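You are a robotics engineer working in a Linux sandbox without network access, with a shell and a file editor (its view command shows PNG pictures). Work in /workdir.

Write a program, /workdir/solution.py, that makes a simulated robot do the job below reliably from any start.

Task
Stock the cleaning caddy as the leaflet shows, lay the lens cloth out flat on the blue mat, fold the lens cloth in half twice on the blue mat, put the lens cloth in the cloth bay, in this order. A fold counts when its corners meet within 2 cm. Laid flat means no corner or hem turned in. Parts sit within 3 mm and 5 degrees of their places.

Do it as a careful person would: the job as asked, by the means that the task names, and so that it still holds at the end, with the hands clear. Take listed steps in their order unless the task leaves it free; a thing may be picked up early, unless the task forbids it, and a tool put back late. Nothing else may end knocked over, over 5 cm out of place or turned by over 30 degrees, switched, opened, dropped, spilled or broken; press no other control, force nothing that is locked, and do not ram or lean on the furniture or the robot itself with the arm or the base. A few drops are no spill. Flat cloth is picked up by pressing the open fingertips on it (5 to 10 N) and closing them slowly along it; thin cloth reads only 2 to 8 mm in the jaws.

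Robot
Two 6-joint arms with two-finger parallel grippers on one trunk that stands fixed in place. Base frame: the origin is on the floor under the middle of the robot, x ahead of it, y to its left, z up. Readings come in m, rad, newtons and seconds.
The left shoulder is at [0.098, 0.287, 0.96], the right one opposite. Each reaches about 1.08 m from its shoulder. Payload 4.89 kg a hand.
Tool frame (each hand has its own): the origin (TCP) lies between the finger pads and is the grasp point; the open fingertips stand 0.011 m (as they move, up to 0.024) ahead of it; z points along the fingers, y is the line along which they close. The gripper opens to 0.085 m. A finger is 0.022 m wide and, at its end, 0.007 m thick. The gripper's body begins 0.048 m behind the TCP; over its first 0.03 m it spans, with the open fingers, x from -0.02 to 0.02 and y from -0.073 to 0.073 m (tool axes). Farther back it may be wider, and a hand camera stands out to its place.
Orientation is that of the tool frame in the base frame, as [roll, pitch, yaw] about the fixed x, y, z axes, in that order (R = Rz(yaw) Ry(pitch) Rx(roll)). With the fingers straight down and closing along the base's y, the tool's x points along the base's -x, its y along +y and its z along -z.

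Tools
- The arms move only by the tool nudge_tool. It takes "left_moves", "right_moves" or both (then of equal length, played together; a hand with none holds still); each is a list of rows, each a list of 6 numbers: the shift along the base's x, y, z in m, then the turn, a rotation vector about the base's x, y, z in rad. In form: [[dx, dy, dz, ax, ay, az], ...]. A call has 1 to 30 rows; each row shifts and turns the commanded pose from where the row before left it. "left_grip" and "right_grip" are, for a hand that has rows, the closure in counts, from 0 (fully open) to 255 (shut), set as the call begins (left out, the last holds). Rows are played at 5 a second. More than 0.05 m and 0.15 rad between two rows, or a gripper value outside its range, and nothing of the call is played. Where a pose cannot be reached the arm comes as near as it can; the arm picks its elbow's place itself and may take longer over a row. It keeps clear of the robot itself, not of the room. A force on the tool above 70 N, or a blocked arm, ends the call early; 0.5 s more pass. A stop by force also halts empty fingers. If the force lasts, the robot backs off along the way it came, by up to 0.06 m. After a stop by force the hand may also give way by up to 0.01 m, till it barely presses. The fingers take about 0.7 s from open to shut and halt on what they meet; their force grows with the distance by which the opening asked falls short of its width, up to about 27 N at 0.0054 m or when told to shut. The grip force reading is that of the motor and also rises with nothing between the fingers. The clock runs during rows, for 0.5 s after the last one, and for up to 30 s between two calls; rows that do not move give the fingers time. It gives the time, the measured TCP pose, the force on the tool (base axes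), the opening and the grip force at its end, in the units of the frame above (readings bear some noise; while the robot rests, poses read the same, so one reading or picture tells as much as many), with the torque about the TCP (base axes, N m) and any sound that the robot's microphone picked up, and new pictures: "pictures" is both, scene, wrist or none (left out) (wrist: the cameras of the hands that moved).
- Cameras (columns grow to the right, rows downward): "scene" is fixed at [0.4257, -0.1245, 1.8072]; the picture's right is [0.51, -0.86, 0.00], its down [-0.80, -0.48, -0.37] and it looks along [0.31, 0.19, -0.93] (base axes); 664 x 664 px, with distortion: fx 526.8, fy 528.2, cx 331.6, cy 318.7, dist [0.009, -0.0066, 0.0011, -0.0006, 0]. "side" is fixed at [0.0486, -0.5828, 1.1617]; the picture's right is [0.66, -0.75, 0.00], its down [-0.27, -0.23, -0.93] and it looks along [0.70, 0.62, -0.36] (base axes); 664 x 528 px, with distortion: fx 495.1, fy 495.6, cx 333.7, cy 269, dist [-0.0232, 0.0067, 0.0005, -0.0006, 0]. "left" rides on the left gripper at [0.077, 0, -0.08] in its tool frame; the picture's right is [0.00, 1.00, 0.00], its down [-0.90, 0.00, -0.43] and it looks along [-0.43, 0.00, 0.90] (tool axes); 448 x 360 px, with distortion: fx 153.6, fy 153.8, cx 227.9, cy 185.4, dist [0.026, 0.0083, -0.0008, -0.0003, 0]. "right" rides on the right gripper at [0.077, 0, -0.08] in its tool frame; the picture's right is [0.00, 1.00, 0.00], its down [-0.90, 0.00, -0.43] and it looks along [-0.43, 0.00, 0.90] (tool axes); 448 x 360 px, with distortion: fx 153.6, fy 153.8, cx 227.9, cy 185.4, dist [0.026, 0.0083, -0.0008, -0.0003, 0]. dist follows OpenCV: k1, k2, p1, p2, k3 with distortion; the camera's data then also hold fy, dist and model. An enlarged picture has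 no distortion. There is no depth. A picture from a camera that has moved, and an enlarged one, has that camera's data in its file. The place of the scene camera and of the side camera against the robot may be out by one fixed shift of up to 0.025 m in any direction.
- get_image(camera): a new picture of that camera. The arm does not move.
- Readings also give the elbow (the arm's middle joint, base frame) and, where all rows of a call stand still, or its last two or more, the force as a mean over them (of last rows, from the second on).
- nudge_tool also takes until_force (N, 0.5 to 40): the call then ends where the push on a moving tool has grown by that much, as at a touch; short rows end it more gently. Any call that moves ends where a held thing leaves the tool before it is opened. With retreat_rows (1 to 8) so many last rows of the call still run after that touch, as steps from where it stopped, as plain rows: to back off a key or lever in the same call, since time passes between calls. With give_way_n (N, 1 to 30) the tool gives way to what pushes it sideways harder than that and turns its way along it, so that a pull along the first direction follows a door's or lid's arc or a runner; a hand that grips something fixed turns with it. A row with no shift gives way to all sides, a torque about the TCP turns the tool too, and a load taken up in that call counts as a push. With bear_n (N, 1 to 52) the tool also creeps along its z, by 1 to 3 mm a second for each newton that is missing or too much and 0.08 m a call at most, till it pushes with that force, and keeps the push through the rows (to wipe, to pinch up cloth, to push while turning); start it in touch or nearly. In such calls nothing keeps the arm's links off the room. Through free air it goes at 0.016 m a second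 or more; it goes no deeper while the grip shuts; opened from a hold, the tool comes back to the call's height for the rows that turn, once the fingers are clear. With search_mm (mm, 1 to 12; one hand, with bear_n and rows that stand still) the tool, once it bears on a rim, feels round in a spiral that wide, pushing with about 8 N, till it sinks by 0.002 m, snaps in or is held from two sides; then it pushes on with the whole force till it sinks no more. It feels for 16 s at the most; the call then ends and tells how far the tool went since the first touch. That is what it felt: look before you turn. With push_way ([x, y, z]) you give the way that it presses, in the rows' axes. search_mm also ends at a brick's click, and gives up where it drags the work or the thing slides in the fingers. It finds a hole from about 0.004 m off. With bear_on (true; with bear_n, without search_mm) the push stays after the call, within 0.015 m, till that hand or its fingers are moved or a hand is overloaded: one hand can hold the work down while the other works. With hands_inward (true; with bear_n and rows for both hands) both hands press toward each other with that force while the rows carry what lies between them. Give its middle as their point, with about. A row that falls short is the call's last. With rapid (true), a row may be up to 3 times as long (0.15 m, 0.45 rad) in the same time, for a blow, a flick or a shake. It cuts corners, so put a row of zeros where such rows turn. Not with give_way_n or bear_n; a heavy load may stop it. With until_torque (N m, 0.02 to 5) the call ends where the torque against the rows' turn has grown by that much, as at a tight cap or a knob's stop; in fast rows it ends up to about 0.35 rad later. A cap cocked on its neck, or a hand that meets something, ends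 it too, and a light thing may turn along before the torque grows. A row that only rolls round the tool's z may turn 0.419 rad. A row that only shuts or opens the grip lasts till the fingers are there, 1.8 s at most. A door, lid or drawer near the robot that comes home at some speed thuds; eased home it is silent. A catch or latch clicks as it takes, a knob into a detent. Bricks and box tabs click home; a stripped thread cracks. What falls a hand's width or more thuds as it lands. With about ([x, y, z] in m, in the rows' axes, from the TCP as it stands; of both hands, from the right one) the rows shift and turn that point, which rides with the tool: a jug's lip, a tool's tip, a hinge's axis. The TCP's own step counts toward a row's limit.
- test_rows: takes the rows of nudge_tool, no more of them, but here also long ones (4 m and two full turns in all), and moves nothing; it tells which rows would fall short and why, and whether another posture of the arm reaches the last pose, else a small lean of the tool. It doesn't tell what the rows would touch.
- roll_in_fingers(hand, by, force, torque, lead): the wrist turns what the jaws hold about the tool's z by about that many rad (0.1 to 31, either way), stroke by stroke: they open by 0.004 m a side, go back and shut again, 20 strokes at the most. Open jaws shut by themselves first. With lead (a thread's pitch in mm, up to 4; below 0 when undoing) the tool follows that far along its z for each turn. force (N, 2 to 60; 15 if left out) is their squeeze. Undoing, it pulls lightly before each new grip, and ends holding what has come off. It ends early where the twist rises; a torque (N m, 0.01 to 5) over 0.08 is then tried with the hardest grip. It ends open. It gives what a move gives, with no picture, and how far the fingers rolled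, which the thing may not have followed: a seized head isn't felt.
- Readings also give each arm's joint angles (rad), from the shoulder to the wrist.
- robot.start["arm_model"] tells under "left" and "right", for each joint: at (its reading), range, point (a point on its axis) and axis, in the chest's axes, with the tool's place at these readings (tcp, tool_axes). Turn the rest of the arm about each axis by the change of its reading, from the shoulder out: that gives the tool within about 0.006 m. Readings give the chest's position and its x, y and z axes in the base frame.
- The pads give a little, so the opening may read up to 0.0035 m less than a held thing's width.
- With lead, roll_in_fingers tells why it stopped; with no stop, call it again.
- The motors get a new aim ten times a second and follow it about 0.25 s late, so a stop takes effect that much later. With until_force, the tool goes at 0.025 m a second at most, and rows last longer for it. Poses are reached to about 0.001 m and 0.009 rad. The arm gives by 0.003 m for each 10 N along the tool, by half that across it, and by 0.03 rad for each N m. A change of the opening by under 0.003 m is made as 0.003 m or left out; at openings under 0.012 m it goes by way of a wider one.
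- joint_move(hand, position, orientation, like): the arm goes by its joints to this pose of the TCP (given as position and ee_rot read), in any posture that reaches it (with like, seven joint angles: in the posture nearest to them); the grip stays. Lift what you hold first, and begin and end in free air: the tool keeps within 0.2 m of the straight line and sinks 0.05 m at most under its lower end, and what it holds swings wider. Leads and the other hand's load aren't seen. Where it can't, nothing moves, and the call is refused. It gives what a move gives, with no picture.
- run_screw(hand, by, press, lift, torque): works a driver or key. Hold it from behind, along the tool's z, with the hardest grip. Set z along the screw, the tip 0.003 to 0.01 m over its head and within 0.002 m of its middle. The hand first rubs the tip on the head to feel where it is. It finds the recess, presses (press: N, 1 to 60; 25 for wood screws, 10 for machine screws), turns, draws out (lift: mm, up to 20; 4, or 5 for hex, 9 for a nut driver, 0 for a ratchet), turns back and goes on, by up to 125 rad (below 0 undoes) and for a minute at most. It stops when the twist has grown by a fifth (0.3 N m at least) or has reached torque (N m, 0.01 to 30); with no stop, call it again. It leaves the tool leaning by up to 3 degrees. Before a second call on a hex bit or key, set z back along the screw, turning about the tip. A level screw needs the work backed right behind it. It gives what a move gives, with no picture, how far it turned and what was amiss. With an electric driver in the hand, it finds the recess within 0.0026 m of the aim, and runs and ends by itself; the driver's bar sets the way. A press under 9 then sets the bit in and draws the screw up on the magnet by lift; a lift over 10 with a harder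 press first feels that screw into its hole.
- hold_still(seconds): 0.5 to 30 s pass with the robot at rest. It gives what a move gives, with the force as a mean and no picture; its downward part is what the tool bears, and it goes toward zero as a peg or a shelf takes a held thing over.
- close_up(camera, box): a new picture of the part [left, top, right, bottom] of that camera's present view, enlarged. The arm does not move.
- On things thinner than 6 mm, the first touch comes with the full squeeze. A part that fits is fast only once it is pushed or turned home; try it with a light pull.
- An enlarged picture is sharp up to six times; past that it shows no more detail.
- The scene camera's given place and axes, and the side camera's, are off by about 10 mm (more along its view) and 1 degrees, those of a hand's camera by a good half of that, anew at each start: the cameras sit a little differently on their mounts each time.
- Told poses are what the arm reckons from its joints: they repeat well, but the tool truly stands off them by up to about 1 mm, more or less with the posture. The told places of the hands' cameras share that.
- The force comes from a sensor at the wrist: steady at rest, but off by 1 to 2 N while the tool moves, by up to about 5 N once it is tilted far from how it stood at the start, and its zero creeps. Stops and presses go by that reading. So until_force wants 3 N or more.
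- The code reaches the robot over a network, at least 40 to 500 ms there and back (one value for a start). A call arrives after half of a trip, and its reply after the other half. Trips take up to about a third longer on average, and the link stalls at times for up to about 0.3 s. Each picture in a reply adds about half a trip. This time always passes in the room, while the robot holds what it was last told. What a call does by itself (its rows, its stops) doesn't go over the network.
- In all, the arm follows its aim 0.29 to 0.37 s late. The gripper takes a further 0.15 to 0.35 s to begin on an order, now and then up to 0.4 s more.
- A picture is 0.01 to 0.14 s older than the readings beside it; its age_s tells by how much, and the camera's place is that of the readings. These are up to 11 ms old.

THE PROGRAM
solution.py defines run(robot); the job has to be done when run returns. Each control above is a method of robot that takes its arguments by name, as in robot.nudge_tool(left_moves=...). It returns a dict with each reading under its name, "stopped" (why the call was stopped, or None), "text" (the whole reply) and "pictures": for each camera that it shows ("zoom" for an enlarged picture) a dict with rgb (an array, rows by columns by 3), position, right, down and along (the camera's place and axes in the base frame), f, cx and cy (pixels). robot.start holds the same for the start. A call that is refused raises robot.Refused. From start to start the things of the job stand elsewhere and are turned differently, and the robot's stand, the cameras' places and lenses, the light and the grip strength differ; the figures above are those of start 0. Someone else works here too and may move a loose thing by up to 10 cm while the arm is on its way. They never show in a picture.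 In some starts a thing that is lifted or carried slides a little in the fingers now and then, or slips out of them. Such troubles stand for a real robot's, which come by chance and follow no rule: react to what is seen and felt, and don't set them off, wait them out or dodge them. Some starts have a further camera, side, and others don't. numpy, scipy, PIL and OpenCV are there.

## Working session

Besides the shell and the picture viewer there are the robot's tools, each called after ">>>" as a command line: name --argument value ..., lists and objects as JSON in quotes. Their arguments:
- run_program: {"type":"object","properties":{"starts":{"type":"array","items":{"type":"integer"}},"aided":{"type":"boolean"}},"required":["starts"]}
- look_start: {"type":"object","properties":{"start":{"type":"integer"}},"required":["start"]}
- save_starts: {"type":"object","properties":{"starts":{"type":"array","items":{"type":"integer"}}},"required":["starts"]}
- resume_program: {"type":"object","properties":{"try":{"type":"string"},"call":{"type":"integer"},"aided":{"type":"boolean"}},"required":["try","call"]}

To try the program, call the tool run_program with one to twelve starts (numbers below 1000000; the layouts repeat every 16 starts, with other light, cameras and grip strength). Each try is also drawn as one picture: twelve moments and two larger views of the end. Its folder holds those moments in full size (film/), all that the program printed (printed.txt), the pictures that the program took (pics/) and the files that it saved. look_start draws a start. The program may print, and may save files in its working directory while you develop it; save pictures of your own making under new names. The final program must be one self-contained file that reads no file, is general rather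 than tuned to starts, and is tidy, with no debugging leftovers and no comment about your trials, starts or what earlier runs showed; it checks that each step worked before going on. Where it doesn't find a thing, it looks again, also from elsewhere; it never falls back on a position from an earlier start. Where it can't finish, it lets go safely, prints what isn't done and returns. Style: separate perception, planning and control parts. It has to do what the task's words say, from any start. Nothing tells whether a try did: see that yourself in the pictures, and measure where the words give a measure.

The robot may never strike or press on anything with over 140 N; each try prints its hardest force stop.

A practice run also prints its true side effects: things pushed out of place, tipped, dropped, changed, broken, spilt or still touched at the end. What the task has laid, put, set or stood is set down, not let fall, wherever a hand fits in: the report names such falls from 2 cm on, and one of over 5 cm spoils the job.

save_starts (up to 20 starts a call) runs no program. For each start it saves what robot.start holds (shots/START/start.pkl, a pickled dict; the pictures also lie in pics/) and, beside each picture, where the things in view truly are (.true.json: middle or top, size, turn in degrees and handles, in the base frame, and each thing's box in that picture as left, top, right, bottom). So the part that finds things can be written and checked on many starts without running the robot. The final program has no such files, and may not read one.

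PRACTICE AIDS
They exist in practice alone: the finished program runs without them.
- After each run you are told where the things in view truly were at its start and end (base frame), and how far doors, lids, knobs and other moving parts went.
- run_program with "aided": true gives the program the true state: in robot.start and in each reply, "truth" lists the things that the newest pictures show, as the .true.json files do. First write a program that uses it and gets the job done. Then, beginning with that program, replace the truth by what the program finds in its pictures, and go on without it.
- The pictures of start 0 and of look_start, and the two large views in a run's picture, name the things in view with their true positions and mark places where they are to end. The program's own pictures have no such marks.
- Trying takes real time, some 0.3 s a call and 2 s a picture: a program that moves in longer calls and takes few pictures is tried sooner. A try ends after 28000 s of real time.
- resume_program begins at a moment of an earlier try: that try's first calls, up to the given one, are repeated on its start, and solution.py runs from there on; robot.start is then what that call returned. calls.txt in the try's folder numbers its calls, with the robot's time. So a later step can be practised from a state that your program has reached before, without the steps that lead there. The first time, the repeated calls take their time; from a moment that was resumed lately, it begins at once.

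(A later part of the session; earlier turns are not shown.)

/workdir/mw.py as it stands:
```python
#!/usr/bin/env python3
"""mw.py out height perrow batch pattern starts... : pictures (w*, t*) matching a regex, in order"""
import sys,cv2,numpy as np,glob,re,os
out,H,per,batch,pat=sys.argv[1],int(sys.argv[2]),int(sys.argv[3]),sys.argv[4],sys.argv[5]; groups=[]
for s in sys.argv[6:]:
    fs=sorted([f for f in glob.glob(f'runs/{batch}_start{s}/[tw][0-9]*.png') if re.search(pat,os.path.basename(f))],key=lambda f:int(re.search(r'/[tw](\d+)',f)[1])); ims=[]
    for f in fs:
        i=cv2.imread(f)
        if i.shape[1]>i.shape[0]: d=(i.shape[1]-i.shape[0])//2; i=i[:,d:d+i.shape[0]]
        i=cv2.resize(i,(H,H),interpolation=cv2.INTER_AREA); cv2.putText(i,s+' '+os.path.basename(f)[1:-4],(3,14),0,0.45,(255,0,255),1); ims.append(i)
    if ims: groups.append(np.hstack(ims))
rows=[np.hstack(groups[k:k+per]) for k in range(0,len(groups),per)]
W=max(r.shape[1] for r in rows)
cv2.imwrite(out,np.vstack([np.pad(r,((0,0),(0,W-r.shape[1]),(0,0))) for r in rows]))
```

>>> run_program --starts '[14,30,62,78,1,17,33,2,18,12,28,11]' --aided true

```text
start 14: the program ran to its end; ended at 233 s after 119 calls; force stops 0; side effects: cc cleaner on the floor; cc rinse on the floor; cc blower on the floor; cc swabs on the floor; cc loupe on the floor; cc tissue on the floor; picture: runs/028_start14/film.png
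truly, at the start (base frame, m): cleaning caddy middle [0.79, -0.414, 0.755], turned 96.0 degrees; lens cleaner bottle middle [0.714, 0.153, 0.786], turned -45.0 degrees; rinse bottle middle [0.643, 0.147, 0.786], turned -80.0 degrees; air blower middle [0.799, 0.206, 0.801], turned -88.0 degrees; swab tube middle [0.646, 0.393, 0.782], turned -19.0 degrees; lens brush middle [0.775, 0.454, 0.787], turned 88.0 degrees; loupe middle [0.757, 0.372, 0.767], turned 134.0 degrees; lens tissue pack middle [0.684, 0.22, 0.776], turned -158.0 degrees; lens cloth middle [0.906, 0.259, 0.747], its own corners [[0.894, 0.351, 0.756], [0.889, 0.133, 0.741], [0.914, 0.297, 0.744], [0.916, 0.204, 0.757]], 35% lying open; blue mat top [0.818, -0.075, 0.742], turned -90.0 degrees; cloth bay top [0.855, -0.406, 0.744], turned 96.0 degrees
truly, at the end (base frame, m): cleaning caddy middle [0.79, -0.414, 0.755], turned 96.0 degrees; lens cleaner bottle middle [0.513, 0.362, 0.018], turned -10.0 degrees; rinse bottle middle [0.222, 0.148, 0.018], turned -134.0 degrees; air blower middle [0.54, 0.9, 0.024], turned -6.0 degrees; swab tube middle [0.471, 0.834, 0.015], turned 1.0 degrees; lens brush middle [0.775, 0.454, 0.787], turned 88.0 degrees; loupe middle [0.253, 0.473, 0.021], turned 77.0 degrees; lens tissue pack middle [0.513, 0.449, 0.011], turned 180.0 degrees; lens cloth middle [0.872, -0.354, 0.767], its own corners [[0.879, -0.342, 0.757], [0.882, -0.342, 0.759], [0.848, -0.306, 0.741], [0.882, -0.25, 0.746]], 22% lying open; blue mat top [0.818, -0.075, 0.742], turned -90.0 degrees; cloth bay top [0.855, -0.406, 0.744], turned 96.0 degrees

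start 30: the program ran to its end; ended at 239 s after 119 calls; force stops 1, the hardest at 70 N; side effects: cc cleaner on the floor; cc rinse on the floor; cc blower on the floor; cc swabs on the floor; cc loupe on the floor; cc tissue on the floor; picture: runs/028_start30/film.png
truly, at the start (base frame, m): cleaning caddy middle [0.79, -0.413, 0.755], turned 96.0 degrees; lens cleaner bottle middle [0.713, 0.153, 0.786], turned -45.0 degrees; rinse bottle middle [0.643, 0.147, 0.786], turned -80.0 degrees; air blower middle [0.799, 0.206, 0.801], turned -88.0 degrees; swab tube middle [0.646, 0.393, 0.782], turned -19.0 degrees; lens brush middle [0.775, 0.454, 0.787], turned 88.0 degrees; loupe middle [0.757, 0.372, 0.767], turned 134.0 degrees; lens tissue pack middle [0.684, 0.22, 0.776], turned -158.0 degrees; lens cloth middle [0.906, 0.26, 0.747], its own corners [[0.894, 0.352, 0.756], [0.889, 0.134, 0.741], [0.914, 0.298, 0.744], [0.916, 0.205, 0.757]], 35% lying open; blue mat top [0.818, -0.075, 0.742], turned -90.0 degrees; cloth bay top [0.855, -0.406, 0.744], turned 96.0 degrees
truly, at the end (base frame, m): cleaning caddy middle [0.79, -0.413, 0.755], turned 96.0 degrees; lens cleaner bottle middle [0.405, 0.308, 0.018], turned -164.0 degrees; rinse bottle middle [0.481, 0.196, 0.046], turned -69.0 degrees; air blower middle [0.568, 0.452, 0.024], turned 37.0 degrees; swab tube middle [0.487, 0.965, 0.015], turned -1.0 degrees; lens brush middle [0.775, 0.454, 0.787], turned 88.0 degrees; loupe middle [0.48, 0.421, 0.027], turned 127.0 degrees; lens tissue pack middle [0.491, 0.253, 0.036], turned -153.0 degrees; lens cloth middle [0.854, -0.413, 0.763], its own corners [[0.894, -0.351, 0.746], [0.919, -0.359, 0.762], [0.907, -0.48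, 0.745], [0.916, -0.406, 0.749]], 25% lying open; blue mat top [0.818, -0.075, 0.742], turned -90.0 degrees; cloth bay top [0.855, -0.406, 0.744], turned 96.0 degrees

start 62: the program ran to its end; ended at 224 s after 120 calls; force stops 0; side effects: cc cleaner on the floor; cc rinse on the floor; cc blower on the floor; cc swabs on the floor; cc loupe on the floor; cc tissue on the floor; picture: runs/028_start62/film.png
truly, at the start (base frame, m): cleaning caddy middle [0.79, -0.413, 0.755], turned 96.0 degrees; lens cleaner bottle middle [0.713, 0.153, 0.786], turned -45.0 degrees; rinse bottle middle [0.643, 0.147, 0.786], turned -80.0 degrees; air blower middle [0.799, 0.206, 0.801], turned -88.0 degrees; swab tube middle [0.646, 0.393, 0.782], turned -19.0 degrees; lens brush middle [0.775, 0.454, 0.787], turned 88.0 degrees; loupe middle [0.757, 0.372, 0.767], turned 134.0 degrees; lens tissue pack middle [0.684, 0.22, 0.776], turned -158.0 degrees; lens cloth middle [0.906, 0.26, 0.747], its own corners [[0.894, 0.352, 0.756], [0.889, 0.134, 0.741], [0.914, 0.298, 0.744], [0.916, 0.205, 0.757]], 35% lying open; blue mat top [0.818, -0.075, 0.742], turned -90.0 degrees; cloth bay top [0.855, -0.406, 0.744], turned 96.0 degrees
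truly, at the end (base frame, m): cleaning caddy middle [0.79, -0.413, 0.755], turned 96.0 degrees; lens cleaner bottle middle [0.563, 0.494, 0.018], turned -8.0 degrees; rinse bottle middle [0.39, 0.258, 0.018], turned 3.0 degrees; air blower middle [0.879, 0.723, 0.024], turned 177.0 degrees; swab tube middle [0.456, 0.5, 0.015], turned 22.0 degrees; lens brush middle [0.775, 0.454, 0.787], turned 88.0 degrees; loupe middle [0.484, 0.397, 0.021], turned -172.0 degrees; lens tissue pack middle [0.509, 0.325, 0.011], turned 86.0 degrees; lens cloth middle [0.866, -0.383, 0.762], its own corners [[0.91, -0.496, 0.755], [0.926, -0.436, 0.752], [0.909, -0.263, 0.763], [0.949, -0.326, 0.744]], 34% lying open; blue mat top [0.818, -0.075, 0.742], turned -90.0 degrees; cloth bay top [0.855, -0.406, 0.744], turned 96.0 degrees

start 78: the program ran to its end; ended at 218 s after 119 calls; force stops 0; side effects: cc cleaner on the floor; cc rinse on the floor; cc blower on the floor; cc swabs on the floor; cc tissue on the floor; cc blower was dropped, not set down; picture: runs/028_start78/film.png
truly, at the start (base frame, m): cleaning caddy middle [0.79, -0.414, 0.755], turned 96.0 degrees; lens cleaner bottle middle [0.714, 0.153, 0.786], turned -45.0 degrees; rinse bottle middle [0.643, 0.147, 0.786], turned -80.0 degrees; air blower middle [0.799, 0.206, 0.801], turned -88.0 degrees; swab tube middle [0.646, 0.393, 0.782], turned -19.0 degrees; lens brush middle [0.775, 0.454, 0.787], turned 88.0 degrees; loupe middle [0.757, 0.372, 0.767], turned 134.0 degrees; lens tissue pack middle [0.684, 0.22, 0.776], turned -158.0 degrees; lens cloth middle [0.906, 0.259, 0.747], its own corners [[0.894, 0.351, 0.756], [0.889, 0.133, 0.741], [0.914, 0.297, 0.744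], [0.916, 0.204, 0.757]], 35% lying open; blue mat top [0.818, -0.075, 0.742], turned -90.0 degrees; cloth bay top [0.855, -0.406, 0.744], turned 96.0 degrees
truly, at the end (base frame, m): cleaning caddy middle [0.79, -0.414, 0.755], turned 96.0 degrees; lens cleaner bottle middle [0.611, 0.269, 0.018], turned 131.0 degrees; rinse bottle middle [0.459, 0.065, 0.018], turned 134.0 degrees; air blower middle [0.541, 0.248, 0.024], turned -148.0 degrees; swab tube middle [0.491, 0.492, 0.015], turned -11.0 degrees; lens brush middle [0.775, 0.454, 0.787], turned 88.0 degrees; loupe middle [0.682, 0.385, 0.761], turned 61.0 degrees; lens tissue pack middle [0.459, 0.315, 0.011], turned -154.0 degrees; lens cloth middle [0.866, -0.422, 0.764], its own corners [[0.927, -0.366, 0.749], [0.91, -0.357, 0.747], [0.898, -0.411, 0.745], [0.832, -0.336, 0.745]], 25% lying open; blue mat top [0.818, -0.075, 0.742], turned -90.0 degrees; cloth bay top [0.855, -0.406, 0.744], turned 96.0 degrees

start 1: the program ran to its end; ended at 239 s after 116 calls; force stops 0; side effects: cc cleaner on the floor; cc rinse on the floor; cc swabs on the floor; cc brush on the floor; cc loupe on the floor; cc tissue on the floor; picture: runs/028_start1/film.png
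truly, at the start (base frame, m): cleaning caddy middle [0.748, -0.5, 0.755], turned 2.0 degrees; lens cleaner bottle middle [0.803, 0.126, 0.786], turned 124.0 degrees; rinse bottle middle [0.762, 0.287, 0.786], turned 41.0 degrees; air blower middle [0.738, 0.406, 0.801], turned -100.0 degrees; swab tube middle [0.842, 0.359, 0.782], turned -139.0 degrees; lens brush middle [0.694, 0.305, 0.787], turned 165.0 degrees; loupe middle [0.661, 0.241, 0.767], turned -180.0 degrees; lens tissue pack middle [0.66, 0.157, 0.776], turned -102.0 degrees; lens cloth middle [0.906, 0.209, 0.747], its own corners [[0.894, 0.301, 0.756], [0.889, 0.083, 0.741], [0.914, 0.247, 0.744], [0.916, 0.154, 0.757]], 35% lying open; blue mat top [0.818, -0.125, 0.742], turned -90.0 degrees; cloth bay top [0.75, -0.566, 0.744], turned 2.0 degrees
truly, at the end (base frame, m): cleaning caddy middle [0.748, -0.5, 0.755], turned 2.0 degrees; lens cleaner bottle middle [0.478, 0.075, 0.018], turned 170.0 degrees; rinse bottle middle [0.48, 0.338, 0.046], turned 34.0 degrees; air blower middle [0.738, 0.406, 0.801], turned -100.0 degrees; swab tube middle [0.625, 0.452, 0.042], turned -150.0 degrees; lens brush middle [0.178, 0.374, 0.012], turned -167.0 degrees; loupe middle [0.452, 0.59, 0.027], turned 180.0 degrees; lens tissue pack middle [0.481, 0.205, 0.036], turned -102.0 degrees; lens cloth middle [0.754, -0.577, 0.764], its own corners [[0.824, -0.639, 0.745], [0.795, -0.581, 0.745], [0.786, -0.478, 0.761], [0.857, -0.567, 0.771]], 25% lying open; blue mat top [0.818, -0.125, 0.742], turned -90.0 degrees; cloth bay top [0.75, -0.566, 0.744], turned 2.0 degrees

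start 17: the program ran to its end; ended at 233 s after 119 calls; force stops 0; side effects: cc cleaner on the floor; cc rinse on the floor; cc swabs on the floor; cc brush on the floor; cc loupe on the floor; cc tissue on the floor; picture: runs/028_start17/film.png
truly, at the start (base frame, m): cleaning caddy middle [0.748, -0.5, 0.755], turned 2.0 degrees; lens cleaner bottle middle [0.803, 0.126, 0.786], turned 124.0 degrees; rinse bottle middle [0.762, 0.287, 0.786], turned 41.0 degrees; air blower middle [0.738, 0.406, 0.801], turned -100.0 degrees; swab tube middle [0.842, 0.359, 0.782], turned -139.0 degrees; lens brush middle [0.694, 0.305, 0.787], turned 165.0 degrees; loupe middle [0.661, 0.241, 0.767], turned -180.0 degrees; lens tissue pack middle [0.66, 0.157, 0.776], turned -102.0 degrees; lens cloth middle [0.906, 0.209, 0.747], its own corners [[0.894, 0.301, 0.756], [0.889, 0.083, 0.741], [0.914, 0.247, 0.744], [0.916, 0.154, 0.757]], 35% lying open; blue mat top [0.818, -0.125, 0.742], turned -90.0 degrees; cloth bay top [0.75, -0.566, 0.744], turned 2.0 degrees
truly, at the end (base frame, m): cleaning caddy middle [0.748, -0.5, 0.755], turned 2.0 degrees; lens cleaner bottle middle [0.46, 0.256, 0.018], turned -166.0 degrees; rinse bottle middle [0.494, 0.512, 0.018], turned -5.0 degrees; air blower middle [0.738, 0.406, 0.801], turned -100.0 degrees; swab tube middle [0.867, 0.3, 0.015], turned 70.0 degrees; lens brush middle [0.468, 0.431, 0.012], turned -170.0 degrees; loupe middle [0.241, 0.145, 0.021], turned 124.0 degrees; lens tissue pack middle [0.385, -0.238, 0.028], turned -102.0 degrees; lens cloth middle [0.775, -0.553, 0.76], its own corners [[0.833, -0.507, 0.763], [0.802, -0.516, 0.76], [0.84, -0.489, 0.765], [0.844, -0.451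, 0.79]], 28% lying open; blue mat top [0.818, -0.125, 0.742], turned -90.0 degrees; cloth bay top [0.75, -0.566, 0.744], turned 2.0 degrees

start 33: the program ran to its end; ended at 260 s after 119 calls; force stops 0; side effects: cc cleaner on the floor; cc rinse on the floor; cc swabs on the floor; cc brush on the floor; cc loupe on the floor; cc tissue on the floor; picture: runs/028_start33/film.png
truly, at the start (base frame, m): cleaning caddy middle [0.748, -0.5, 0.755], turned 2.0 degrees; lens cleaner bottle middle [0.803, 0.126, 0.786], turned 124.0 degrees; rinse bottle middle [0.762, 0.287, 0.786], turned 41.0 degrees; air blower middle [0.738, 0.406, 0.801], turned -100.0 degrees; swab tube middle [0.842, 0.359, 0.782], turned -139.0 degrees; lens brush middle [0.694, 0.305, 0.787], turned 165.0 degrees; loupe middle [0.661, 0.241, 0.767], turned -180.0 degrees; lens tissue pack middle [0.66, 0.157, 0.776], turned -102.0 degrees; lens cloth middle [0.906, 0.209, 0.747], its own corners [[0.894, 0.301, 0.756], [0.889, 0.083, 0.741], [0.914, 0.247, 0.744], [0.916, 0.154, 0.757]], 35% lying open; blue mat top [0.818, -0.125, 0.742], turned -90.0 degrees; cloth bay top [0.75, -0.566, 0.744], turned 2.0 degrees
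truly, at the end (base frame, m): cleaning caddy middle [0.748, -0.5, 0.755], turned 2.0 degrees; lens cleaner bottle middle [0.26, 0.283, 0.018], turned -158.0 degrees; rinse bottle middle [0.423, 0.478, 0.018], turned -124.0 degrees; air blower middle [0.738, 0.406, 0.801], turned -100.0 degrees; swab tube middle [0.522, 0.117, 0.015], turned -172.0 degrees; lens brush middle [1.079, -0.653, 0.012], turned 55.0 degrees; loupe middle [0.145, 0.271, 0.027], turned -177.0 degrees; lens tissue pack middle [0.464, 0.009, 0.028], turned 89.0 degrees; lens cloth middle [0.775, -0.563, 0.761], its own corners [[0.817, -0.547, 0.778], [0.788, -0.493, 0.755], [0.802, -0.51, 0.745], [0.867, -0.483, 0.752]], 26% lying open; blue mat top [0.818, -0.125, 0.742], turned -90.0 degrees; cloth bay top [0.75, -0.566, 0.744], turned 2.0 degrees

start 2: the program ran to its end; ended at 221 s after 116 calls; force stops 0; side effects: cc cleaner on the floor; cc rinse on the floor; cc swabs on the floor; cc loupe on the floor; cc tissue on the floor; picture: runs/028_start2/film.png
truly, at the start (base frame, m): cleaning caddy middle [0.825, -0.462, 0.755], turned 7.0 degrees; lens cleaner bottle middle [0.737, 0.232, 0.786], turned -125.0 degrees; rinse bottle middle [0.705, 0.131, 0.787], turned -165.0 degrees; air blower middle [0.877, 0.423, 0.801], turned 94.0 degrees; swab tube middle [0.677, 0.19, 0.782], turned 110.0 degrees; lens brush middle [0.914, 0.489, 0.787], turned 180.0 degrees; loupe middle [0.718, 0.394, 0.767], turned -62.0 degrees; lens tissue pack middle [0.818, 0.272, 0.776], turned 48.0 degrees; lens cloth middle [0.956, 0.259, 0.747], its own corners [[0.944, 0.351, 0.756], [0.939, 0.133, 0.741], [0.964, 0.297, 0.744], [0.966, 0.204, 0.757]], 35% lying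 open; blue mat top [0.868, -0.075, 0.742], turned -90.0 degrees; cloth bay top [0.834, -0.528, 0.744], turned 7.0 degrees
truly, at the end (base frame, m): cleaning caddy middle [0.825, -0.462, 0.755], turned 7.0 degrees; lens cleaner bottle middle [0.543, 0.252, 0.018], turned -148.0 degrees; rinse bottle middle [0.483, 0.199, 0.046], turned 149.0 degrees; air blower middle [0.877, 0.423, 0.801], turned 94.0 degrees; swab tube middle [0.22, 0.434, 0.015], turned 56.0 degrees; lens brush middle [0.914, 0.489, 0.787], turned 180.0 degrees; loupe middle [0.475, 0.441, 0.027], turned -45.0 degrees; lens tissue pack middle [0.552, 0.372, 0.011], turned -122.0 degrees; lens cloth middle [0.828, -0.523, 0.752], its own corners [[0.901, -0.578, 0.772], [0.89, -0.582, 0.758], [0.925, -0.547, 0.749], [0.917, -0.558, 0.764]], 29% lying open; blue mat top [0.868, -0.075, 0.742], turned -90.0 degrees; cloth bay top [0.834, -0.528, 0.744], turned 7.0 degrees

start 18: the program ran to its end; ended at 217 s after 115 calls; force stops 0; side effects: cc cleaner on the floor; cc rinse on the floor; cc swabs on the floor; cc loupe on the floor; cc tissue on the floor; picture: runs/028_start18/film.png
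truly, at the start (base frame, m): cleaning caddy middle [0.825, -0.462, 0.755], turned 7.0 degrees; lens cleaner bottle middle [0.737, 0.232, 0.786], turned -125.0 degrees; rinse bottle middle [0.705, 0.131, 0.787], turned -165.0 degrees; air blower middle [0.877, 0.423, 0.801], turned 94.0 degrees; swab tube middle [0.677, 0.19, 0.782], turned 110.0 degrees; lens brush middle [0.914, 0.489, 0.787], turned 180.0 degrees; loupe middle [0.718, 0.394, 0.767], turned -62.0 degrees; lens tissue pack middle [0.818, 0.272, 0.776], turned 48.0 degrees; lens cloth middle [0.956, 0.259, 0.747], its own corners [[0.944, 0.351, 0.756], [0.939, 0.133, 0.741], [0.964, 0.297, 0.744], [0.966, 0.204, 0.757]], 35% lying open; blue mat top [0.868, -0.075, 0.742], turned -90.0 degrees; cloth bay top [0.834, -0.528, 0.744], turned 7.0 degrees
truly, at the end (base frame, m): cleaning caddy middle [0.825, -0.462, 0.755], turned 7.0 degrees; lens cleaner bottle middle [0.366, 0.251, 0.018], turned 77.0 degrees; rinse bottle middle [0.471, 0.126, 0.018], turned 171.0 degrees; air blower middle [0.877, 0.423, 0.801], turned 94.0 degrees; swab tube middle [1.069, -0.449, 0.015], turned -119.0 degrees; lens brush middle [0.914, 0.489, 0.787], turned 180.0 degrees; loupe middle [0.401, 0.735, 0.027], turned -37.0 degrees; lens tissue pack middle [0.482, 0.323, 0.036], turned 59.0 degrees; lens cloth middle [0.863, -0.49, 0.765], its own corners [[0.899, -0.462, 0.788], [0.848, -0.454, 0.768], [0.88, -0.397, 0.771], [0.946, -0.403, 0.741]], 26% lying open; blue mat top [0.868, -0.075, 0.742], turned -90.0 degrees; cloth bay top [0.834, -0.528, 0.744], turned 7.0 degrees

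start 12: the program ran to its end; ended at 279 s after 127 calls; force stops 0; side effects: cc cleaner on the floor; cc rinse on the floor; cc blower on the floor; cc swabs on the floor; cc brush on the floor; cc tissue on the floor; picture: runs/028_start12/film.png
truly, at the start (base frame, m): cleaning caddy middle [0.827, -0.33, 0.756], turned 19.0 degrees; lens cleaner bottle middle [0.735, 0.273, 0.786], turned 102.0 degrees; rinse bottle middle [0.644, 0.27, 0.786], turned -166.0 degrees; air blower middle [0.669, 0.445, 0.801], turned 72.0 degrees; swab tube middle [0.622, 0.335, 0.782], turned 141.0 degrees; lens brush middle [0.695, 0.374, 0.787], turned -179.0 degrees; loupe middle [0.676, 0.564, 0.767], turned 49.0 degrees; lens tissue pack middle [0.753, 0.347, 0.776], turned 173.0 degrees; lens cloth middle [0.907, 0.359, 0.747], its own corners [[0.894, 0.451, 0.756], [0.889, 0.233, 0.741], [0.914, 0.397, 0.744], [0.916, 0.304, 0.757]], 35% lying open; blue mat top [0.818, 0.025, 0.742], turned -90.0 degrees; cloth bay top [0.849, -0.392, 0.745], turned 19.0 degrees
truly, at the end (base frame, m): cleaning caddy middle [0.827, -0.33, 0.756], turned 19.0 degrees; lens cleaner bottle middle [0.314, 0.294, 0.018], turned 101.0 degrees; rinse bottle middle [0.852, 0.402, 0.018], turned 1.0 degrees; air blower middle [0.679, -0.061, 0.024], turned 23.0 degrees; swab tube middle [0.395, 0.625, 0.015], turned -160.0 degrees; lens brush middle [0.562, 0.034, 0.012], turned -139.0 degrees; loupe middle [0.676, 0.564, 0.767], turned 49.0 degrees; lens tissue pack middle [0.481, 0.397, 0.036], turned 153.0 degrees; lens cloth middle [0.869, -0.395, 0.761], its own corners [[0.915, -0.345, 0.747], [0.871, -0.3, 0.746], [0.986, -0.367, 0.749], [0.865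, -0.383, 0.746]], 29% lying open; blue mat top [0.818, 0.025, 0.742], turned -90.0 degrees; cloth bay top [0.849, -0.392, 0.745], turned 19.0 degrees

start 28: the program ran to its end; ended at 113 s after 66 calls; force stops 0; side effects: cc cleaner on the floor; cc rinse on the floor; cc blower on the floor; cc swabs on the floor; cc brush on the floor; cc tissue on the floor; picture: runs/028_start28/film.png
truly, at the start (base frame, m): cleaning caddy middle [0.827, -0.33, 0.756], turned 19.0 degrees; lens cleaner bottle middle [0.735, 0.273, 0.786], turned 102.0 degrees; rinse bottle middle [0.644, 0.27, 0.786], turned -166.0 degrees; air blower middle [0.669, 0.445, 0.801], turned 72.0 degrees; swab tube middle [0.622, 0.335, 0.782], turned 141.0 degrees; lens brush middle [0.695, 0.374, 0.787], turned -179.0 degrees; loupe middle [0.676, 0.564, 0.767], turned 49.0 degrees; lens tissue pack middle [0.753, 0.347, 0.776], turned 173.0 degrees; lens cloth middle [0.907, 0.359, 0.747], its own corners [[0.894, 0.451, 0.756], [0.889, 0.233, 0.741], [0.914, 0.397, 0.744], [0.916, 0.304, 0.757]], 35% lying open; blue mat top [0.818, 0.025, 0.742], turned -90.0 degrees; cloth bay top [0.849, -0.392, 0.745], turned 19.0 degrees
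truly, at the end (base frame, m): cleaning caddy middle [0.827, -0.33, 0.756], turned 19.0 degrees; lens cleaner bottle middle [0.63, 0.553, 0.018], turned 148.0 degrees; rinse bottle middle [0.478, 0.321, 0.046], turned 178.0 degrees; air blower middle [0.554, 0.036, 0.024], turned 10.0 degrees; swab tube middle [1.259, -0.019, 0.015], turned -28.0 degrees; lens brush middle [0.067, 0.546, 0.012], turned -89.0 degrees; loupe middle [0.676, 0.564, 0.767], turned 49.0 degrees; lens tissue pack middle [0.48, 0.398, 0.036], turned 162.0 degrees; lens cloth middle [0.799, 0.397, 0.75], its own corners [[0.728, 0.439, 0.78], [0.882, 0.302, 0.744], [0.773, 0.422, 0.747], [0.835, 0.365, 0.75]], 31% lying open; blue mat top [0.818, 0.025, 0.742], turned -90.0 degrees; cloth bay top [0.849, -0.392, 0.745], turned 19.0 degrees; leaflet middle [1.142, 0.103, 0.873], turned -94.0 degrees

start 11: the program ran to its end; ended at 113 s after 63 calls; force stops 0; side effects: cc cleaner on the floor; cc rinse on the floor; cc swabs on the floor; cc brush on the floor; cc tissue on the floor; cc cloth is still touched; picture: runs/028_start11/film.png
truly, at the start (base frame, m): cleaning caddy middle [0.821, -0.416, 0.756], turned -20.0 degrees; lens cleaner bottle middle [0.805, 0.165, 0.786], turned 84.0 degrees; rinse bottle middle [0.823, 0.291, 0.786], turned -26.0 degrees; air blower middle [0.854, 0.445, 0.801], turned -102.0 degrees; swab tube middle [0.762, 0.232, 0.782], turned 131.0 degrees; lens brush middle [0.698, 0.152, 0.787], turned -72.0 degrees; loupe middle [0.755, 0.44, 0.767], turned -32.0 degrees; lens tissue pack middle [0.749, 0.308, 0.776], turned -3.0 degrees; lens cloth middle [0.956, 0.259, 0.747], its own corners [[0.944, 0.351, 0.756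], [0.939, 0.133, 0.741], [0.964, 0.297, 0.744], [0.966, 0.204, 0.757]], 35% lying open; blue mat top [0.868, -0.075, 0.742], turned -90.0 degrees; cloth bay top [0.798, -0.478, 0.745], turned -20.0 degrees
truly, at the end (base frame, m): cleaning caddy middle [0.821, -0.416, 0.756], turned -20.0 degrees; lens cleaner bottle middle [0.589, -0.136, 0.018], turned -161.0 degrees; rinse bottle middle [0.484, 0.399, 0.018], turned -4.0 degrees; air blower middle [0.854, 0.445, 0.801], turned -102.0 degrees; swab tube middle [0.519, 0.539, 0.015], turned 166.0 degrees; lens brush middle [-0.126, 0.351, 0.012], turned 172.0 degrees; loupe middle [0.755, 0.44, 0.767], turned -32.0 degrees; lens tissue pack middle [0.45, 0.094, 0.011], turned -27.0 degrees; lens cloth middle [0.897, 0.27, 0.746], its own corners [[0.77, 0.335, 0.782], [0.831, 0.123, 0.757], [0.909, 0.311, 0.744], [0.926, 0.223, 0.758]], 45% lying open; blue mat top [0.868, -0.075, 0.742], turned -90.0 degrees; cloth bay top [0.798, -0.478, 0.745], turned -20.0 degrees
```

```bash
cd /workdir && python3 mw.py v/a.png 240 2 028 '^t' 14 30 62 78 1 17 33 2 18 12; for s in 14 30 62 78 1 17 33 2 18 12 28 11; do echo == $s; grep -E '^\(|spread|squeeze|pinch|carry|stopped|text|taut' runs/028_start$s/log.txt | cut -c1-190; done
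```

```text
== 14
(0.019, 0.004, 0.3, 0.5, 0.05, 7, 'face', 0.008)
   squeeze left 0.0040 [0.8848 0.346  0.7511] 0.0019
   squeeze right 0.0060 [0.8027 0.1241 0.7531] 0.0026
   [74 125] stopped: stopped in row 10 (left hand): the force on the tool changed by as much as was asked; the commanded pose now lies on the row's line, as far along as t
taut 0.276 [0.0019, 0.0026]
   spread 0.916 chords [0.2879 0.2801 0.2919 0.295 ] rect [0.297 0.309] folds 247 gaps [296. 287. 285. 298. 417. 407.] err [2.4784 4.7206 2.7302 1.5483]
pinch [0.0026, 0.0051]
taut 0.273 [0.0026, 0.0026]
   spread 0.463 chords [0.1475 0.2623 0.14   0.2939] rect [0.152 0.299] folds 1399 gaps [ 21.  38. 293. 275. 264. 302.] err [114.6692   4.6162   2.1107 123.0232]
pinch 0.0029
   spread 0.234 chords [0.1107 0.1815 0.14   0.1313] rect [0.139 0.23 ] folds 1895 gaps [ 60. 183.  49. 237. 206.  71.] err [ 34.7672  87.8612   1.3214 133.0669]
carry 0.0026
   spread 0.183 chords [0.1146 0.1311 0.1025 0.1572] rect [0.2   0.119] folds 2285 gaps [93. 53.  4. 66. 50. 93.] err [121.2782  77.4849  64.3607  42.0407]
== 30
   [26 39] stopped: stopped in row 6 (left hand): the force on the tool passed its limit at 70 N (the readings are from after the stop); the commanded pose is now the mea
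(0.019, 0.004, 0.6, 0.5, 0.07, 10, 'face', 0.015)
   squeeze left 0.0040 [0.8867 0.3466 0.7518] 0.0025
   squeeze right 0.0060 [0.7997 0.1305 0.7521] 0.0027
   [74 126] stopped: stopped in row 9 (right hand): the force on the tool changed by as much as was asked; the commanded pose now lies on the row's line, as far along as t
taut 0.271 [0.0025, 0.0027]
   spread 0.904 chords [0.2843 0.2749 0.2943 0.2949] rect [0.313 0.295] folds 62 gaps [297. 281. 282. 298. 418. 401.] err [3.1596 7.1494 1.6443 3.1282]
pinch [0.0027, 0.0025]
taut 0.272 [0.0027, 0.0025]
   spread 0.441 chords [0.1385 0.2853 0.1409 0.2953] rect [0.145 0.302] folds 165 gaps [ 15.  13. 296. 279. 292. 283.] err [123.6235   7.5034   3.6943 136.2753]
pinch 0.0027
   spread 0.191 chords [0.1048 0.1339 0.1267 0.1082] rect [0.133 0.17 ] folds 370 gaps [ 78. 160.  36. 135. 126. 101.] err [  1.1528 105.8422   4.532   39.6829]
carry 0.0025
   spread 0.229 chords [0.1382 0.1557 0.1285 0.1068] rect [0.183 0.15 ] folds 469 gaps [ 59. 123.  31.  75. 130.  49.] err [120.2531  36.3871   9.4011  94.0241]
== 62
(0.019, 0.005, 0.0, 'two', 0.05, 7, 'sq', 0.01)
   squeeze left 0.0050 [0.8881 0.3472 0.7505] 0.002
   squeeze right 0.0070 [0.7926 0.1288 0.7501] 0.002
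   [74 119] stopped: stopped in row 8 (left hand): the force on the tool changed by as much as was asked; the commanded pose now lies on the row's line, as far along as th
taut 0.267 [0.002, 0.002]
   spread 0.888 chords [0.2859 0.2734 0.2937 0.2931] rect [0.312 0.295] folds 435 gaps [298. 285. 277. 298. 416. 403.] err [3.8352 3.1747 2.1188 3.288 ]
pinch [0.0024, 0.0033]
taut 0.270 [0.0024, 0.0024]
   spread 0.478 chords [0.1444 0.2892 0.1444 0.2952] rect [0.153 0.306] folds 534 gaps [ 16.  15. 294. 297. 305. 286.] err [133.4856   3.5703   1.5269 131.0989]
pinch [0.0044, 0.0103]
   [100 186] stopped: stopped in row 4 (left hand): the force on the tool changed by as much as was asked; the commanded pose now lies on the row's line, as far along as th
taut 0.093 [0.0024, 0.0097]
   spread 0.256 chords [0.1501 0.1552 0.1403 0.1356] rect [0.191 0.163] folds 2606 gaps [126. 136.  41.  77. 141. 143.] err [109.1338   2.9419  33.5526  63.9958]
carry 0.0024
   spread 0.299 chords [0.1142 0.1959 0.1567 0.1537] rect [0.263 0.155] folds 3434 gaps [175. 174.  62.  77. 233. 113.] err [115.1402   1.129   20.6641 134.9863]
== 78
   [24 33] stopped: stopped in row 4 (left hand): the held thing left the tool; the commanded pose is now the measured one
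(0.021, 0.004, 0.3, 0.4, 0.06, 10, 'sq', 0.006)
   squeeze left 0.0040 [0.8848 0.3456 0.7512] 0.0025
   squeeze right 0.0060 [0.796  0.1283 0.7488] 0.0025
   [74 122] stopped: stopped in row 14 (left hand): the force on the tool changed by as much as was asked; the commanded pose now lies on the row's line, as far along as t
taut 0.294 [0.0025, 0.0014]
   spread 0.932 chords [0.2974 0.2847 0.287  0.293 ] rect [0.314 0.302] folds 93 gaps [291. 300. 290. 297. 418. 415.] err [2.6845 1.9054 4.9377 2.4964]
pinch [0.0029, 0.0043]
   [87 154] stopped: stopped in row 7 (left hand): the force on the tool changed by as much as was asked; the commanded pose now lies on the row's line, as far along as th
taut 0.271 [0.0029, 0.0025]
   spread 0.477 chords [0.1408 0.2958 0.1429 0.2944] rect [0.154 0.307] folds 106 gaps [ 12.   7. 301. 295. 305. 291.] err [136.1817   2.3652   4.1935 137.7811]
pinch 0.0108
   spread 0.200 chords [0.1502 0.1274 0.1427 0.0936] rect [0.159 0.155] folds 422 gaps [133. 164.  19. 152. 164. 116.] err [68.183  67.0608  6.5015 30.0487]
carry 0.0022
   spread 0.209 chords [0.1499 0.1401 0.0989 0.108 ] rect [0.146 0.164] folds 851 gaps [100.  55.  19. 100.  54.  81.] err [109.8889 101.693    4.8906   2.8471]
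== 1
(0.019, 0.004, 0.3, 'two', 0.06, 10, 'face', 0.008)
   squeeze left 0.0040 [0.8874 0.2954 0.7488] 0.003
   squeeze right 0.0042 [0.88   0.1463 0.748 ] 0.0019
   [73 129] stopped: stopped in row 9 (left hand): the force on the tool changed by as much as was asked; the commanded pose now lies on the row's line, as far along as th
taut 0.272 [0.003, 0.0019]
   spread 0.479 chords [0.2537 0.2715 0.1624 0.1676] rect [0.285 0.234] folds 1867 gaps [143. 239. 282. 147. 277. 181.] err [  3.191   30.4456  10.4273 127.2835]
   [81] text: clock: 150.2 left_position: [0.8936, 0.0287, 0.8248] left_ee_rot: [2.372, 1.402, 0.618] left_force: [-1.2, 0.6, -1.1] left_wrist_torque: [0.12, -0.11, 0.1] left_opening: 0.0502
   [82] text: clock: 151.2 left_position: [0.9023, 0.0274, 0.822] left_ee_rot: [2.651, 1.405, 0.904] left_force: [-12.2, -5.1, 11.8] left_wrist_torque: [1.13, 0.68, 1.33] left_opening: 0.050
pinch [0.0, 0.0]
taut 0.219 [0.0, 0.0]
   spread 0.476 chords [0.2727 0.1624 0.1664 0.2513] rect [0.284 0.233] folds 1856 gaps [143. 239. 282. 147. 277. 181.] err [ 26.5556   8.3002 126.2475   2.4007]
pinch [0.0027, 0.0034]
taut 0.170 [0.0027, 0.0034]
   spread 0.249 chords [0.1162 0.1247 0.1694 0.2077] rect [0.241 0.14 ] folds 2391 gaps [ 74. 235.  48. 227. 269.  72.] err [78.914   6.9427 69.7072 23.8637]
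carry 0.0023
   spread 0.224 chords [0.1361 0.1392 0.1405 0.1486] rect [0.158 0.189] folds 3085 gaps [ 83. 105.  65. 114. 166.  69.] err [ 56.2229   6.0368  25.014  108.3086]
== 17
(0.019, 0.005, 0.6, 0.55, 0.06, 7, 'sq', 0.01)
   squeeze left 0.0050 [0.886  0.2973 0.75  ] 0.002
   squeeze right 0.0070 [0.7971 0.0732 0.7523] 0.0024
   [74 132] stopped: stopped in row 11 (left hand): the force on the tool changed by as much as was asked; the commanded pose now lies on the row's line, as far along as t
taut 0.279 [0.002, 0.002]
   spread 0.944 chords [0.2959 0.2819 0.2961 0.2928] rect [0.302 0.313] folds 62 gaps [298. 297. 286. 297. 422. 411.] err [2.8614 3.5167 1.2967 3.2633]
pinch [0.0024, 0.0024]
   [87 163] stopped: stopped in row 7 (right hand): the force on the tool changed by as much as was asked; the commanded pose now lies on the row's line, as far along as t
taut 0.271 [0.0024, 0.0024]
   spread 0.483 chords [0.1422 0.2999 0.1463 0.2938] rect [0.158 0.309] folds 175 gaps [ 12.   8. 297. 297. 304. 290.] err [142.995    2.5057   3.3776 139.029 ]
pinch 0.0053
   spread 0.248 chords [0.0898 0.233  0.1334 0.1806] rect [0.142 0.253] folds 2170 gaps [ 76. 179.  45. 279. 220. 114.] err [ 28.6396  66.823    4.8271 122.9181]
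carry 0.0027
   spread 0.265 chords [0.1534 0.139  0.1877 0.1215] rect [0.216 0.157] folds 1271 gaps [63. 47. 32. 46. 19. 83.] err [127.3273  96.1264  12.5238 123.544 ]
== 33
(0.021, 0.003, 0.3, 0.5, 0.04, 10, 'face', 0.004)
   squeeze left 0.0030 [0.8848 0.295  0.7516] 0.0024
   squeeze right 0.0050 [0.7935 0.0781 0.7505] 0.0024
taut 0.296 [0.0024, 0.002]
   spread 0.932 chords [0.2963 0.2866 0.2877 0.2945] rect [0.312 0.304] folds 100 gaps [292. 301. 290. 297. 420. 414.] err [2.0261 3.0284 4.8082 1.9904]
pinch [0.0024, 0.0024]
   [87 178] stopped: stopped in row 8 (left hand): the force on the tool changed by as much as was asked; the commanded pose now lies on the row's line, as far along as th
taut 0.270 [0.0024, 0.0024]
   spread 0.476 chords [0.1411 0.2937 0.1411 0.2947] rect [0.154 0.306] folds 446 gaps [ 12.  11. 301. 294. 304. 291.] err [134.0909   3.7215   5.6001 137.7123]
pinch 0.0048
   spread 0.245 chords [0.1072 0.2134 0.1621 0.1422] rect [0.14  0.272] folds 1442 gaps [116. 205.  26. 275. 180. 101.] err [ 27.199   88.5984   2.2669 139.6537]
carry 0.0024
   spread 0.234 chords [0.1388 0.1764 0.1944 0.063 ] rect [0.186 0.176] folds 547 gaps [85. 24. 65. 71. 52. 80.] err [150.8625  95.7811  17.5291 125.6759]
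== 2
(0.019, 0.004, 0.6, 'two', 0.06, 7, 'face', 0.012)
   squeeze left 0.0040 [0.9359 0.3477 0.7505] 0.0016
   squeeze right 0.0060 [0.8562 0.1252 0.7519] 0.0032
   [70 109] stopped: stopped in row 9 (left hand): the force on the tool changed by as much as was asked; the commanded pose now lies on the row's line, as far along as th
taut 0.272 [0.0012, 0.0032]
   spread 0.883 chords [0.2835 0.2777 0.2954 0.2923] rect [0.31  0.294] folds 299 gaps [297. 281. 285. 296. 410. 409.] err [3.4275 8.0978 0.7759 1.8195]
pinch [0.0023, 0.0028]
   [83 141] stopped: stopped in row 7 (right hand): the force on the tool changed by as much as was asked; the commanded pose now lies on the row's line, as far along as t
taut 0.250 [0.0023, 0.0028]
   spread 0.437 chords [0.1221 0.2818 0.1437 0.2757] rect [0.29 0.15] folds 1624 gaps [ 10.   8. 293. 287. 292. 287.] err [111.3527  10.489    0.5028 141.5327]
pinch [0.0048, 0.0055]
   [96 174] stopped: stopped in row 5 (right hand): the force on the tool changed by as much as was asked; the commanded pose now lies on the row's line, as far along as t
taut 0.095 [0.0028, 0.0032]
   spread 0.226 chords [0.1409 0.1416 0.1284 0.1263] rect [0.156 0.153] folds 285 gaps [29. 30. 10.  9. 31. 31.] err [135.5152   3.9116 119.9658 177.133 ]
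carry 0.0032
   spread 0.260 chords [0.1459 0.1534 0.1456 0.1272] rect [0.17  0.163] folds 1958 gaps [27. 50. 18. 20. 45. 37.] err [127.387   10.5711 120.3096 176.2363]
== 18
(0.019, 0.004, 0.3, 0.5, 0.06, 10, 'sq', 0.014)
   squeeze left 0.0040 [0.9356 0.3452 0.7497] 0.002
   squeeze right 0.0060 [0.855  0.1246 0.7532] 0.0029
   [70 113] stopped: stopped in row 9 (left hand): the force on the tool changed by as much as was asked; the commanded pose now lies on the row's line, as far along as th
taut 0.272 [0.0017, 0.0029]
   spread 0.905 chords [0.2861 0.2739 0.2926 0.2923] rect [0.307 0.296] folds 195 gaps [296. 283. 281. 297. 415. 403.] err [2.2855 6.6147 3.6796 4.0114]
pinch [0.0049, 0.0032]
   [83 148] stopped: stopped in row 8 (right hand): the force on the tool changed by as much as was asked; the commanded pose now lies on the row's line, as far along as t
taut 0.272 [0.0023, 0.0029]
   spread 0.474 chords [0.1419 0.294  0.1421 0.2948] rect [0.155 0.306] folds 216 gaps [ 11.   2. 298. 295. 300. 293.] err [143.439    1.7967   5.9823 135.2216]
pinch 0.0113
   spread 0.246 chords [0.0854 0.2334 0.1863 0.1372] rect [0.156 0.246] folds 2003 gaps [102. 184.  18. 278. 197. 106.] err [ 13.8659  73.5039   5.5825 144.5576]
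carry 0.0072
   spread 0.222 chords [0.1399 0.1512 0.1308 0.153 ] rect [0.239 0.135] folds 1786 gaps [ 89.  65.  55.  73.  70. 114.] err [127.0677  81.7697  19.3312  38.9632]
== 12
(0.019, 0.004, 0.3, 0.45, 0.05, 10, 'face', 0.012)
   squeeze left 0.0040 [0.8845 0.4465 0.7527] 0.0
   squeeze left 0.0055 [0.8853 0.4457 0.7513] 0.0
   squeeze left 0.0070 [0.8855 0.4458 0.7498] 0.0023
   squeeze right 0.0060 [0.8003 0.2334 0.7509] 0.0029
   [82 165] stopped: stopped in row 6 (right hand): the force on the tool changed by as much as was asked; the commanded pose now lies on the row's line, as far along as t
taut 0.263 [0.0023, 0.0029]
   spread 0.912 chords [0.2789 0.2796 0.2941 0.2955] rect [0.311 0.296] folds 92 gaps [298. 280. 285. 297. 419. 401.] err [2.2149 3.6886 3.3912 1.4809]
pinch [0.0023, 0.0023]
   [95 196] stopped: stopped in row 8 (right hand): the force on the tool changed by as much as was asked; the commanded pose now lies on the row's line, as far along as t
taut 0.273 [0.0023, 0.0023]
   spread 0.477 chords [0.139  0.2943 0.1451 0.2925] rect [0.155 0.308] folds 73 gaps [ 14.   6. 300. 295. 305. 290.] err [138.0227   4.0646   3.0885 139.3381]
pinch 0.0081
   spread 0.230 chords [0.0852 0.1327 0.1469 0.191 ] rect [0.21  0.153] folds 1123 gaps [145. 205.  56. 225. 174.  97.] err [ 9.6882 78.0229 22.4078 44.0871]
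carry 0.0023
   spread 0.282 chords [0.1488 0.138  0.1276 0.161 ] rect [0.167 0.193] folds 2660 gaps [ 63. 133.  63. 122.  74.  83.] err [106.4604   2.0895   4.123   94.1033]
== 28
(0.021, 0.005, 0.6, 'two', 0.05, 10, 'sq', 0.008)
   squeeze left 0.0050 [0.885  0.4443 0.7476] 0.0032
   [66 113] stopped: stopped in row 10 (right hand): the arm was blocked; the commanded pose is now the measured one
== 11
(0.019, 0.005, 0.3, 0.6, 0.05, 7, 'face', 0.008)
   squeeze left 0.0050 [0.9339 0.3468 0.75  ] 0.0025
   [58] text: clock: 107.2 left_position: [0.7576, 0.3287, 0.7823] left_ee_rot: [2.529, -0.7, 0.927] left_force: [-1.2, 0.2, -0.4] left_wrist_torque: [-0.01, -0.21, -0.07] left_opening: 0.00
   [60] text: clock: 108.9 left_position: [0.7576, 0.3287, 0.7822] left_ee_rot: [2.529, -0.7, 0.927] left_force: [-1.4, 0.1, -0.5] left_wrist_torque: [-0.01, -0.24, -0.07] left_opening: 0.00
   [62] text: clock: 110.6 left_position: [0.7576, 0.3288, 0.7822] left_ee_rot: [2.529, -0.7, 0.927] left_force: [-1.1, 0.1, -0.2] left_wrist_torque: [0.0, -0.18, -0.07] left_opening: 0.0025
   [63] text: clock: 112.7 left_position: [0.7577, 0.3288, 0.7822] left_ee_rot: [2.529, -0.7, 0.927] left_force: [-1.2, -0.1, -0.5] left_wrist_torque: [0.01, -0.23, -0.05] left_opening: 0.00
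```

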